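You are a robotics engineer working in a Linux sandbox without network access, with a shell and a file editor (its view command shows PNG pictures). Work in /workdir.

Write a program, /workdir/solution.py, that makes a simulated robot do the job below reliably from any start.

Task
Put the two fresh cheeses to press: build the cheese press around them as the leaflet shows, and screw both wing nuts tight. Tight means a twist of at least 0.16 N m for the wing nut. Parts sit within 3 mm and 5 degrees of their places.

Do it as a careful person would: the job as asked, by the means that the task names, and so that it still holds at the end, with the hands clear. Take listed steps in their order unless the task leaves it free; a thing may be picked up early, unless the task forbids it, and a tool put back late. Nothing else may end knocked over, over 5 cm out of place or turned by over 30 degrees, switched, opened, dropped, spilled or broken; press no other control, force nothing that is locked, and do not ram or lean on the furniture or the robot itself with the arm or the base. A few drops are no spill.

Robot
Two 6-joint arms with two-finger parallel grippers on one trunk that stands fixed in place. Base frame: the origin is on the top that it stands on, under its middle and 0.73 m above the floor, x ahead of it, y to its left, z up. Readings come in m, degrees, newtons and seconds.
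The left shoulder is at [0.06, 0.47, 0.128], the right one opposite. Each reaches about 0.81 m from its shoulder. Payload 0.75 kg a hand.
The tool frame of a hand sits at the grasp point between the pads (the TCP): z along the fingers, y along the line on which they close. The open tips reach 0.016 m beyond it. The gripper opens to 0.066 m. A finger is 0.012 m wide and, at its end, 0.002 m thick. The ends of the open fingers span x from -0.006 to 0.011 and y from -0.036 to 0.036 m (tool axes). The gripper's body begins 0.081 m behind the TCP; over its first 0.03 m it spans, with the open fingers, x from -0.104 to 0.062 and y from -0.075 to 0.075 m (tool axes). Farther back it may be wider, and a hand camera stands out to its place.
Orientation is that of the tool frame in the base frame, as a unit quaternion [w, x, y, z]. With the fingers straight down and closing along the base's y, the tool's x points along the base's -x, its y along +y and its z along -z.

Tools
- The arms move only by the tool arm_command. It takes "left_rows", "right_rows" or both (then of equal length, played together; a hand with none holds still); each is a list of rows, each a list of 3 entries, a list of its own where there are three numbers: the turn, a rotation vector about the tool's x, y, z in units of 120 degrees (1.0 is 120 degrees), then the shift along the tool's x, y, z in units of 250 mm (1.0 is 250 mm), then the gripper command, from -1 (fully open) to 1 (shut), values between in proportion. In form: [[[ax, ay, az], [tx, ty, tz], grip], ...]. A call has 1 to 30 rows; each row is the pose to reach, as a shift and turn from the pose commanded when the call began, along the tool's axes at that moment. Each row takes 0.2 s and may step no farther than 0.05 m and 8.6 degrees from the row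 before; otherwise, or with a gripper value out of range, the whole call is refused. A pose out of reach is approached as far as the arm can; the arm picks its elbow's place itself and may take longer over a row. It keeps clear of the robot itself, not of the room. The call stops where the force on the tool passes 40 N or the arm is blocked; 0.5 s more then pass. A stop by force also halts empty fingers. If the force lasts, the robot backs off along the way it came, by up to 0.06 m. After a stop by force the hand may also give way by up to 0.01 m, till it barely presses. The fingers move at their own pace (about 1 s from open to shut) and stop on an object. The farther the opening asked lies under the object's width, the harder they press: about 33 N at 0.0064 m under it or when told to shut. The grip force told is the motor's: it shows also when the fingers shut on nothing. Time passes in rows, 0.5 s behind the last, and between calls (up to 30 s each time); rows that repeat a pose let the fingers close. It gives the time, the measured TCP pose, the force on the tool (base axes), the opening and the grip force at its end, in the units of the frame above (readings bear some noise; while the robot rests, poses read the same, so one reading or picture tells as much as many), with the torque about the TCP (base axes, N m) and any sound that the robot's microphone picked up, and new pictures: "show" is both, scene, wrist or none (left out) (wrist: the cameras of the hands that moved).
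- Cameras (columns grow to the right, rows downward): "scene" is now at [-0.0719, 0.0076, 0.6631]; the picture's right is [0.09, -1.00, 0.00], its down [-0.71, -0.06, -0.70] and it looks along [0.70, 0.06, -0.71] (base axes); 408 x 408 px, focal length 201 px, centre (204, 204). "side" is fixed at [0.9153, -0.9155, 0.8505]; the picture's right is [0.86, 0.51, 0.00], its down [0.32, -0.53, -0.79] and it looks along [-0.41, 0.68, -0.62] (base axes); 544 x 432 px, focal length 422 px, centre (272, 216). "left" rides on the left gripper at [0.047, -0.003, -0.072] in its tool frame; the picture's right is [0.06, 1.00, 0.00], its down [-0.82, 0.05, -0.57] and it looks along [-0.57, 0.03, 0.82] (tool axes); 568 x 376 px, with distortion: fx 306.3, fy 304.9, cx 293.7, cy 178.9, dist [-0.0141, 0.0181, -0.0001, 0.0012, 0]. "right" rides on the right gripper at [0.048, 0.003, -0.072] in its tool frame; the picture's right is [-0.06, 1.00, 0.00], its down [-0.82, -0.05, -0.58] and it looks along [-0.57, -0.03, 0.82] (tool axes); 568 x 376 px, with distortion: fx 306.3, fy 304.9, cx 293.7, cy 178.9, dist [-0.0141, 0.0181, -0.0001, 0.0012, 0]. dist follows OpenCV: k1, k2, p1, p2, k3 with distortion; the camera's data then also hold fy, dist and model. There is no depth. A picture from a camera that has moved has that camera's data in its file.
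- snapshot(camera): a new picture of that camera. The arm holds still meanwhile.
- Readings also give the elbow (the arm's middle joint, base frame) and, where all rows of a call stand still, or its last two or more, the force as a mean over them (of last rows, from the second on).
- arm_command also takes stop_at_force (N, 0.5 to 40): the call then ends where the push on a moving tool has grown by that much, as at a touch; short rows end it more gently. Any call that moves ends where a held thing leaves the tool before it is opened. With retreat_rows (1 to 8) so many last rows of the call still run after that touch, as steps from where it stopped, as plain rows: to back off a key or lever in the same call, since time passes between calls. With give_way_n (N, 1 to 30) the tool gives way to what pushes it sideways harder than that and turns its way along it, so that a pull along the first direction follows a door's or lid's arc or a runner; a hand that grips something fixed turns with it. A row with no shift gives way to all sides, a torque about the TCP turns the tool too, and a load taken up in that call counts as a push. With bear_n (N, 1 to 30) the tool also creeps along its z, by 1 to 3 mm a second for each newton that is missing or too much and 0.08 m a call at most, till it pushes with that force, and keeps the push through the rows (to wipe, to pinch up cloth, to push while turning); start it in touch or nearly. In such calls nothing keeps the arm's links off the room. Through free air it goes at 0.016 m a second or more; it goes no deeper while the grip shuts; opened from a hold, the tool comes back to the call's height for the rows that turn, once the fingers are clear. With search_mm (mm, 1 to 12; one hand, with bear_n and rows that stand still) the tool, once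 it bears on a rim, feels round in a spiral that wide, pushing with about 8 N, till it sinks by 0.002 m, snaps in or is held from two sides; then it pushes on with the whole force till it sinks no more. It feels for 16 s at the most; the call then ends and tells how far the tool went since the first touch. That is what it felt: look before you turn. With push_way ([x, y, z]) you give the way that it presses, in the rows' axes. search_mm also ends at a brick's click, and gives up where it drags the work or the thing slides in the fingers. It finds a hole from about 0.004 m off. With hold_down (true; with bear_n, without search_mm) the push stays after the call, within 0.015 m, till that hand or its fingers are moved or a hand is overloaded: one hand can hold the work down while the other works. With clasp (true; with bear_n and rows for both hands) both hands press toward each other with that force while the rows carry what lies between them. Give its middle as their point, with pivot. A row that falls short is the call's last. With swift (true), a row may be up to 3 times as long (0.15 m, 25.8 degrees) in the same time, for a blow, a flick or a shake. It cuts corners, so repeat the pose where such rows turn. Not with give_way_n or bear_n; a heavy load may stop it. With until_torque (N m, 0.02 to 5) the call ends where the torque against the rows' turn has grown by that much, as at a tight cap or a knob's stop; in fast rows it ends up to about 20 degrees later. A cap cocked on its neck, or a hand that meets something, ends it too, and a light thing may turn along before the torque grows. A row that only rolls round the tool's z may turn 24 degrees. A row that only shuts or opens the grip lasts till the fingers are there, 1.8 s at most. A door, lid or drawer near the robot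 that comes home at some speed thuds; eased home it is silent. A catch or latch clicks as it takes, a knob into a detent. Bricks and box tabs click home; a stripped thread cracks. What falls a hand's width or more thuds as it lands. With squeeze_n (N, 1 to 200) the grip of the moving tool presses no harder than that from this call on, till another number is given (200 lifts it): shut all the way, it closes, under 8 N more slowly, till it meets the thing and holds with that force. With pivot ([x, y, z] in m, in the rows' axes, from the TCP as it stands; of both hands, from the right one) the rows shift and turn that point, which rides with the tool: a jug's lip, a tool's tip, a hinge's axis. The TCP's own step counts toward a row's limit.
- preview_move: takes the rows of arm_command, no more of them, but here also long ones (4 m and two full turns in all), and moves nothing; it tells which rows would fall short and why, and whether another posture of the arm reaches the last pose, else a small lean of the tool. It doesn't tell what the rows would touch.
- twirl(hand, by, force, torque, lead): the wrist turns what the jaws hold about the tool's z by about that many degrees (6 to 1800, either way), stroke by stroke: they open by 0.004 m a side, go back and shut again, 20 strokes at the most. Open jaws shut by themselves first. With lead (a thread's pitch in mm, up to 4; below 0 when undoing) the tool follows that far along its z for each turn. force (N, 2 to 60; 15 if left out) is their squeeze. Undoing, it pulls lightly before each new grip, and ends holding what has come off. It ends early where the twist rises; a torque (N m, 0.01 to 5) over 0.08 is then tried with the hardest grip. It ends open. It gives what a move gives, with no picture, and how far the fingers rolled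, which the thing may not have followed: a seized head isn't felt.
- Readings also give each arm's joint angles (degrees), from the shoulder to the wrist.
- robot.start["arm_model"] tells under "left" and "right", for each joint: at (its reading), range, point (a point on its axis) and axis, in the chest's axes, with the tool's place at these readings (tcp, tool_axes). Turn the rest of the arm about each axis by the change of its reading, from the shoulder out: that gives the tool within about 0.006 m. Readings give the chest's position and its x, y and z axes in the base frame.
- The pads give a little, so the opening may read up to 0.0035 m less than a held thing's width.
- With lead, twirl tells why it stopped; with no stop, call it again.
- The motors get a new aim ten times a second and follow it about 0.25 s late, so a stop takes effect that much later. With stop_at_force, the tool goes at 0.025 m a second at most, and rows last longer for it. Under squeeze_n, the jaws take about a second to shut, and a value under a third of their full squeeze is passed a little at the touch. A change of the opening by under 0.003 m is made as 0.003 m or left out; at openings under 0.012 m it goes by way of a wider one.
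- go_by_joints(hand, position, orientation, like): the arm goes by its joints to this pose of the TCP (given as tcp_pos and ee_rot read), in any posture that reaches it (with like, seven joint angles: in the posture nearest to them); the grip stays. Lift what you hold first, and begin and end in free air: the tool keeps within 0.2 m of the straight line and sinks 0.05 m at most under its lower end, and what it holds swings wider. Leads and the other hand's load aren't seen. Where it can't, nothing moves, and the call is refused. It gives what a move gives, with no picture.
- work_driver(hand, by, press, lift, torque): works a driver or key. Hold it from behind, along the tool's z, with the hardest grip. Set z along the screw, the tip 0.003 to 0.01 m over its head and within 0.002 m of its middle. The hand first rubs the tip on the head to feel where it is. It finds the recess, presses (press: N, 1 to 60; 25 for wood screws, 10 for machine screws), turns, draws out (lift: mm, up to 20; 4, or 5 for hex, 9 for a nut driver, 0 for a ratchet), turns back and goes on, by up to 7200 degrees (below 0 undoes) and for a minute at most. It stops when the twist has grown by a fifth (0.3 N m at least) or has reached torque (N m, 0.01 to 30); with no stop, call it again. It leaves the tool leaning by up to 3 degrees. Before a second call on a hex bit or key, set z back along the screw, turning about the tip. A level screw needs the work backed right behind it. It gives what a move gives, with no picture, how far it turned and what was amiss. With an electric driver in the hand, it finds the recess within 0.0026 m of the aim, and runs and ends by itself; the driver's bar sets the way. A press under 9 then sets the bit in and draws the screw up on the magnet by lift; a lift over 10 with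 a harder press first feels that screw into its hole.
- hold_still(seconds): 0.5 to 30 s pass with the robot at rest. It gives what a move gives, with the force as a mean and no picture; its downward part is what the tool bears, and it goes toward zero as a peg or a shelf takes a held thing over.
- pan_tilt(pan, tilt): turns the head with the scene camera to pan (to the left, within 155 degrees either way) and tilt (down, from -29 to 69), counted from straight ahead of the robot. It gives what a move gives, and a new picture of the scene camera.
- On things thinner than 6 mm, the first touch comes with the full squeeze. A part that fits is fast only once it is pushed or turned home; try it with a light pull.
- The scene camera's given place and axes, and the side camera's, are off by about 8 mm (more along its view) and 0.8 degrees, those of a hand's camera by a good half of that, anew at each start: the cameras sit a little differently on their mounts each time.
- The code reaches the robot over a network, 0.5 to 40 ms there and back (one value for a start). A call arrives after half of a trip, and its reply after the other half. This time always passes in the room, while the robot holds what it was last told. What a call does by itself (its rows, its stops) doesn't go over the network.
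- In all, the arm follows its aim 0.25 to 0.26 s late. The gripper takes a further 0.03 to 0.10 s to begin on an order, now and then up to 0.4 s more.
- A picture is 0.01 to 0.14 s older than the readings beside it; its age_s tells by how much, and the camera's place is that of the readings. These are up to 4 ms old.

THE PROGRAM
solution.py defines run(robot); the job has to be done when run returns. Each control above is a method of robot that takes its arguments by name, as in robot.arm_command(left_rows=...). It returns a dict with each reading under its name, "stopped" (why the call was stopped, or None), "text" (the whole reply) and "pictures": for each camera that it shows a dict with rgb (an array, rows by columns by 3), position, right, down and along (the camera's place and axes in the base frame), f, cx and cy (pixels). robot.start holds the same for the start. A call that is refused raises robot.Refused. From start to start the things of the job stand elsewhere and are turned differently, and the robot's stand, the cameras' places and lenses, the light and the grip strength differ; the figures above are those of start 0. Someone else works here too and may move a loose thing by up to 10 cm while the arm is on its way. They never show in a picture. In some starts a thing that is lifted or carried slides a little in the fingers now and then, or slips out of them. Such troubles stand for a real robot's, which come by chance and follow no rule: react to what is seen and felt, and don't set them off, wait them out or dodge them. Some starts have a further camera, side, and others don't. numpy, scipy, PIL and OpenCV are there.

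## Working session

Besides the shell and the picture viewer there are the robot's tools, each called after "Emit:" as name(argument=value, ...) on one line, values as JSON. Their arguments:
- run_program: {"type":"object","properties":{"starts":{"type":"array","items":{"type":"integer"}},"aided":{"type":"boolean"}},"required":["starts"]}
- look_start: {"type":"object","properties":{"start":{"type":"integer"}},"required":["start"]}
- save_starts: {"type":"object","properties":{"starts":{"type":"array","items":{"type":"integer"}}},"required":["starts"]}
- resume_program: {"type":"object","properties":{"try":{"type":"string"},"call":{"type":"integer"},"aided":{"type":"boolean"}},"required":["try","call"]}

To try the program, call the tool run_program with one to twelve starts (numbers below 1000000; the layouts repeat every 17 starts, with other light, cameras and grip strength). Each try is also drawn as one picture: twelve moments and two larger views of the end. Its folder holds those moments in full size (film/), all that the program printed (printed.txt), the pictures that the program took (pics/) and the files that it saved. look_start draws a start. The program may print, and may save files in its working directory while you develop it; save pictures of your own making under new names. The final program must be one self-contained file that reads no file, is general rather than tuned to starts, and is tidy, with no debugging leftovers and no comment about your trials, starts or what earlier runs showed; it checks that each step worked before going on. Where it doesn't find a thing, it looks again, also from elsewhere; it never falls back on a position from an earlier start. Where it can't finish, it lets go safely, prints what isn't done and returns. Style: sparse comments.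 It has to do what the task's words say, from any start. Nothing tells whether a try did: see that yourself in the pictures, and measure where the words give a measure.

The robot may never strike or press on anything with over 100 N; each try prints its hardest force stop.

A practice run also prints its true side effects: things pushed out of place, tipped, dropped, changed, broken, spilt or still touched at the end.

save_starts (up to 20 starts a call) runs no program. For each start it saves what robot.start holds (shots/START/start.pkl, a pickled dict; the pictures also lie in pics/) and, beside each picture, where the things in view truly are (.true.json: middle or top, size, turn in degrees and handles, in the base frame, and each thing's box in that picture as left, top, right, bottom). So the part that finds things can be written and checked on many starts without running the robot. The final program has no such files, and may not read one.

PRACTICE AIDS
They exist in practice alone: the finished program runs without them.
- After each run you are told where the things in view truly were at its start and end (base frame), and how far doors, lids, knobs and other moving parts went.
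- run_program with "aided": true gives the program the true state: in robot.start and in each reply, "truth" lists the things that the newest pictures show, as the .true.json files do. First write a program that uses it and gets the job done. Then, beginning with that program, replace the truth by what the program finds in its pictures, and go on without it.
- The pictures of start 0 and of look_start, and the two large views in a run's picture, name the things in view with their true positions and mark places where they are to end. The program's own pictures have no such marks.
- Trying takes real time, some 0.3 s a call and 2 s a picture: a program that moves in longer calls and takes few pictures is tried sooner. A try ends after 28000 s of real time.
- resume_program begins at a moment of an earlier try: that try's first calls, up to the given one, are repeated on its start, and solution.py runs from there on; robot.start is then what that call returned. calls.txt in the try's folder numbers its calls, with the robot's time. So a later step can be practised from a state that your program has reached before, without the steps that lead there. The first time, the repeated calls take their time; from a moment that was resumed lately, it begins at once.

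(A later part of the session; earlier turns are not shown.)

View /workdir/runs/075_start220/film.png

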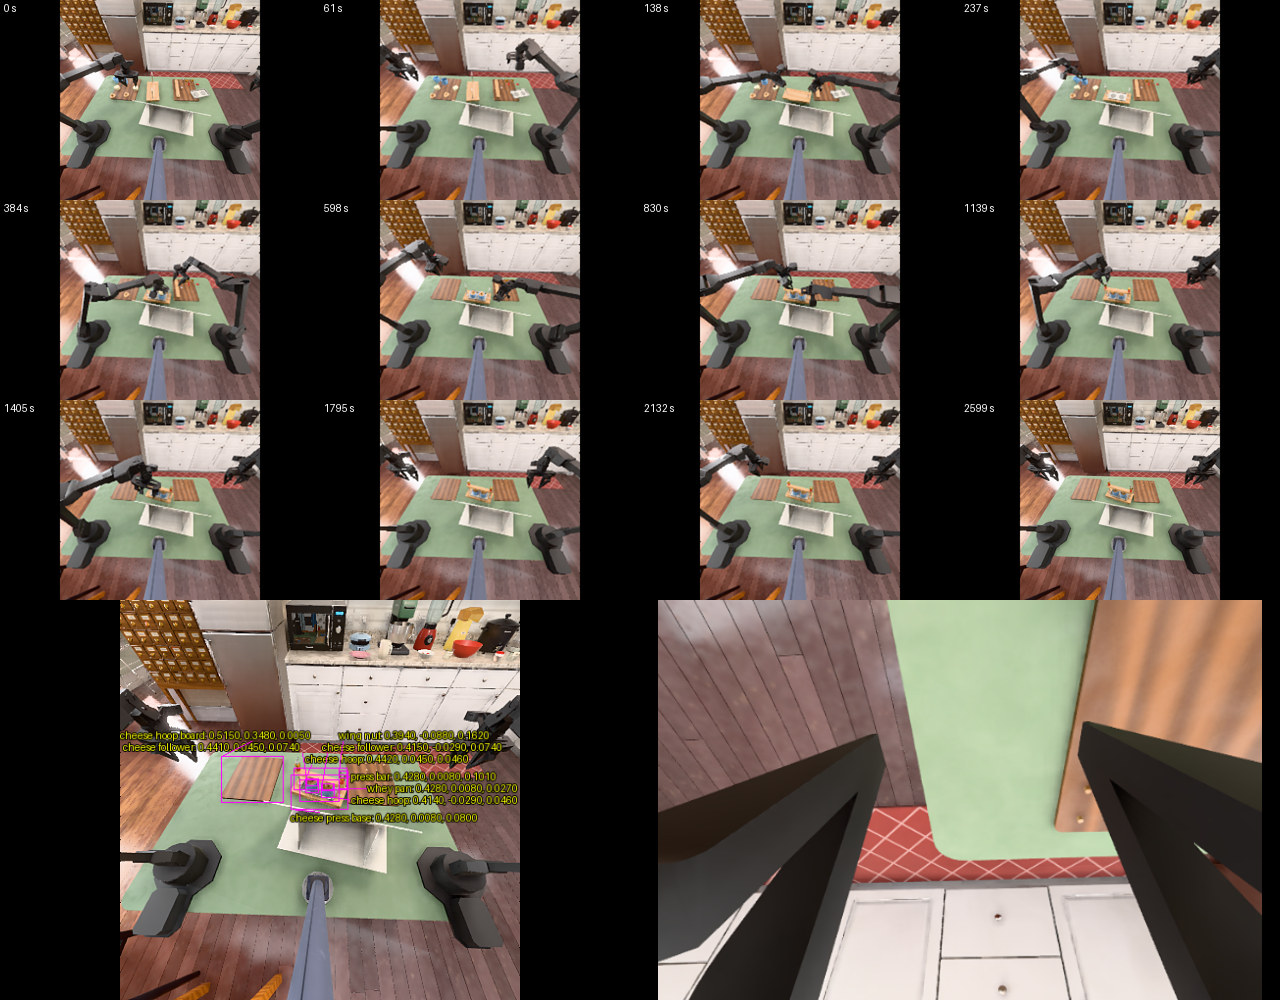

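```bash
cd /workdir; cmp solution.py dev/final.py && echo same; python -m py_compile solution.py && echo compiles; wc -l solution.py; grep -nE "open\(|pickle|truth|imwrite|np\.save|np\.load" solution.py | head; ls -d */075* 075* tries/075* 2>/dev/null | head -20
```

```text
same
compiles
2309 solution.py
runs/075_start215
runs/075_start216
runs/075_start217
runs/075_start218
runs/075_start219
runs/075_start220
runs/075_start221
runs/075_start222
runs/075_start223
runs/075_start224
```

```bash
cd /workdir/dev; cat sheet.py; python sheet.py 075_start220 560 830 7; ls -la m.png
```

```text
import sys,glob,cv2,numpy as np,os
d,a,b=sys.argv[1],int(sys.argv[2]),int(sys.argv[3]); cols=int(sys.argv[4]) if len(sys.argv)>4 else 5
fs=[f for f in sorted(glob.glob(f'/workdir/runs/{d}/pics/*.png'),key=lambda f:int(os.path.basename(f).split('_')[0])) if a<=int(os.path.basename(f).split('_')[0])<=b]
w=1500//cols; ims=[]
for f in fs:
    im=cv2.resize(cv2.imread(f),(w,w*376//568),interpolation=cv2.INTER_AREA); cv2.putText(im,os.path.basename(f)[:-4],(3,14),0,.5,(0,255,255),1); ims.append(im)
while len(ims)%cols: ims.append(ims[0]*0)
cv2.imwrite('/workdir/dev/m.png',np.vstack([np.hstack(ims[i:i+cols]) for i in range(0,len(ims),cols)]))
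-rw-r--r-- 1 agent agent 4108418 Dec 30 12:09 m.png
```

View /workdir/dev/m.png

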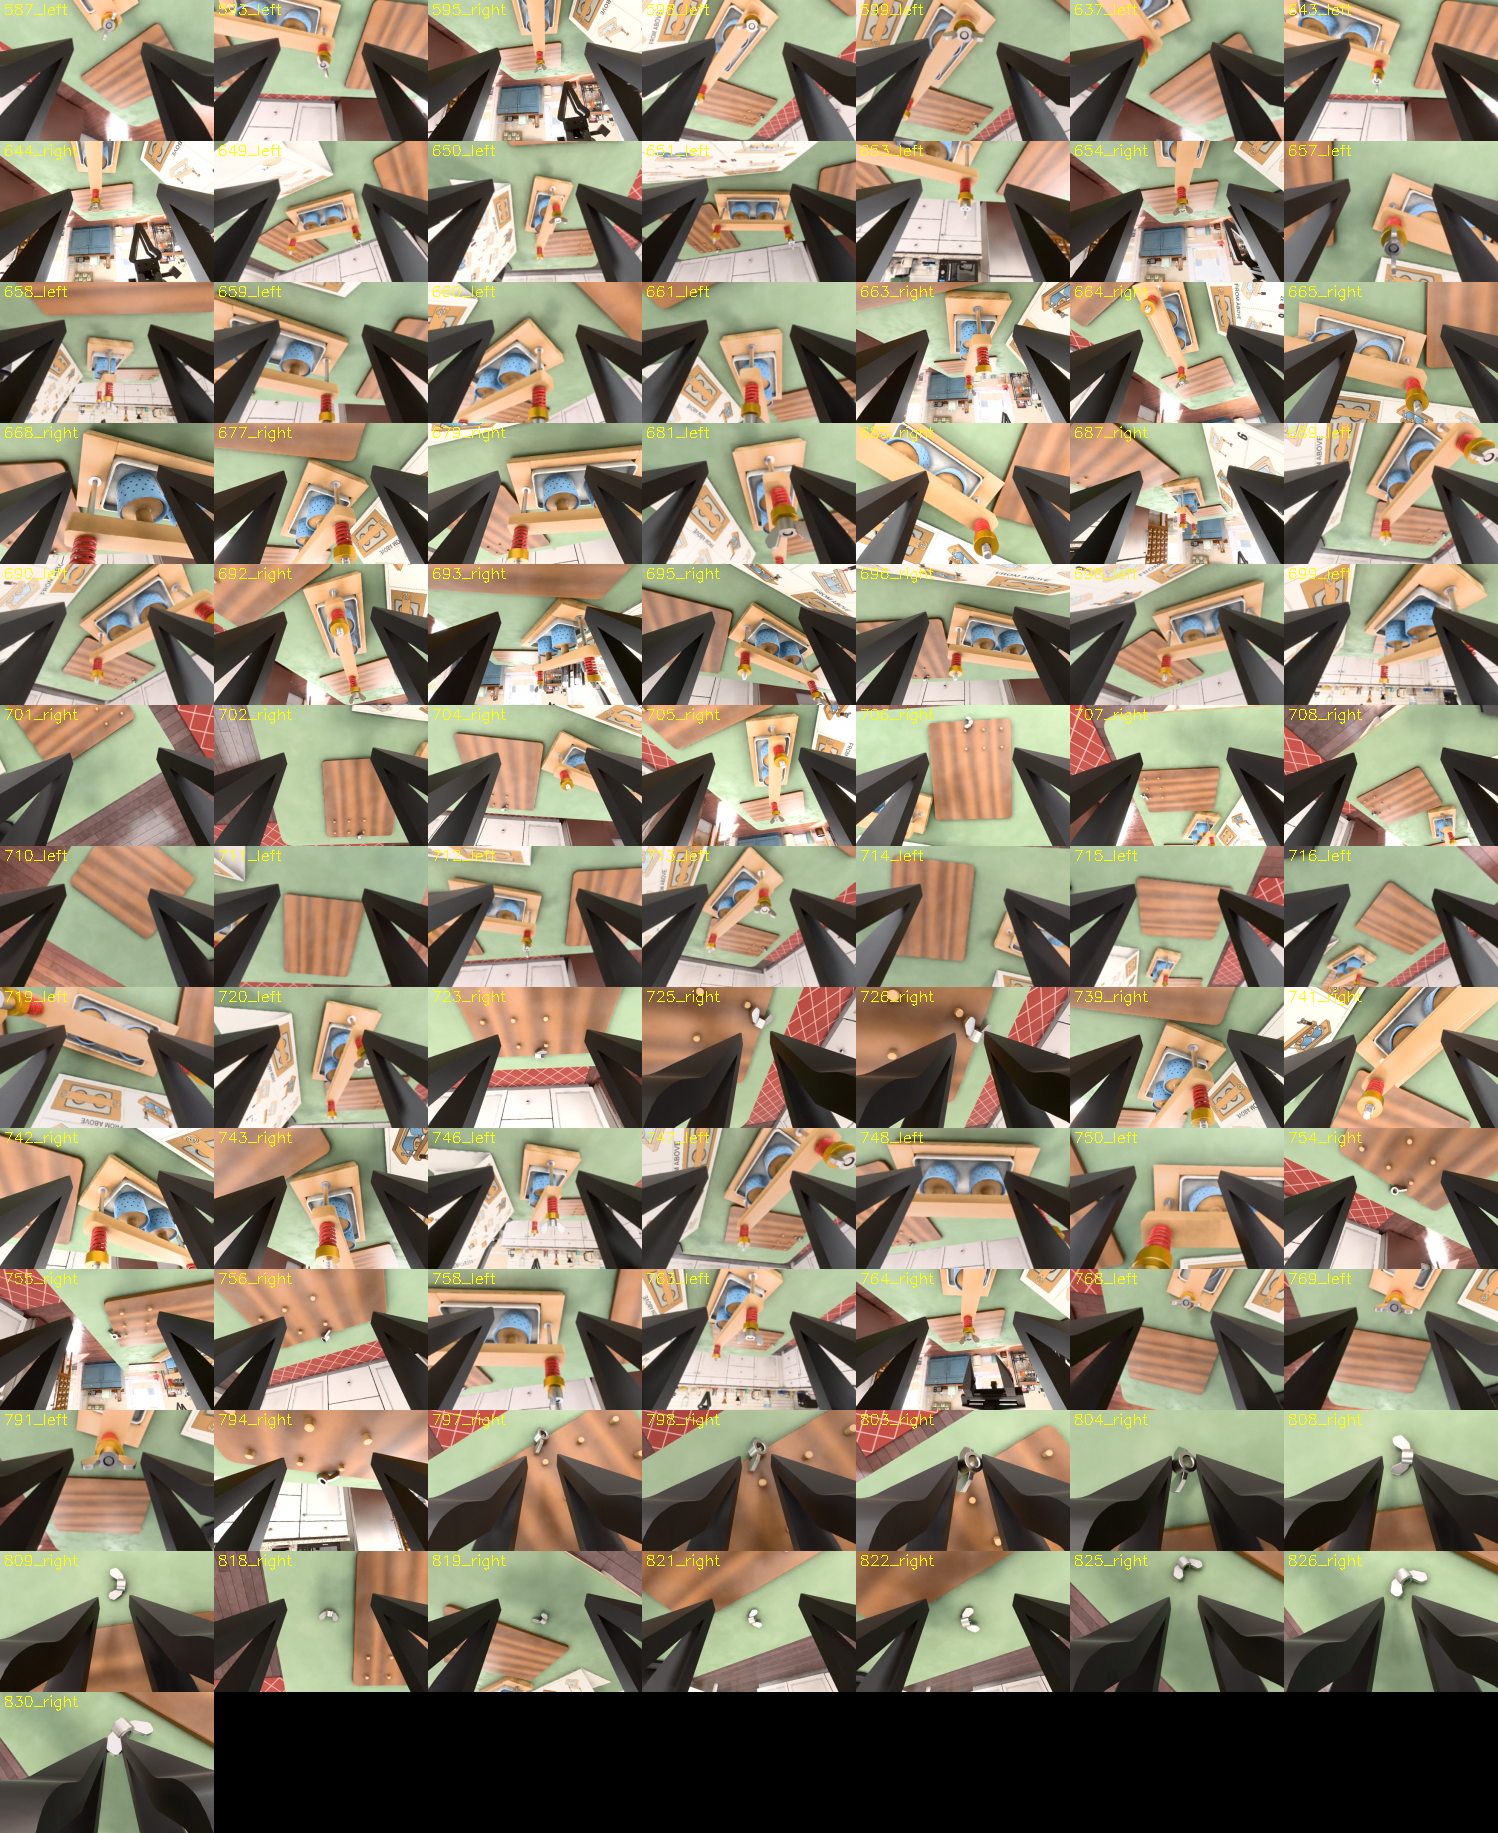

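```bash
cd /workdir/runs; for d in 075_start*; do echo "== $d"; cat $d/printed.txt | tail -15; done
```

```text
== 075_start215
The press is built and both wing nuts are tight.
== 075_start216
The press is built and both wing nuts are tight.
== 075_start217
The press is built and both wing nuts are tight.
== 075_start218
The press is built and both wing nuts are tight.
== 075_start219
The press is built and both wing nuts are tight.
== 075_start220
The press is built and both wing nuts are tight.
== 075_start221
The press is built and both wing nuts are tight.
== 075_start222
The press is built and both wing nuts are tight.
== 075_start223
The press is built and both wing nuts are tight.
== 075_start224
The press is built and both wing nuts are tight.
```

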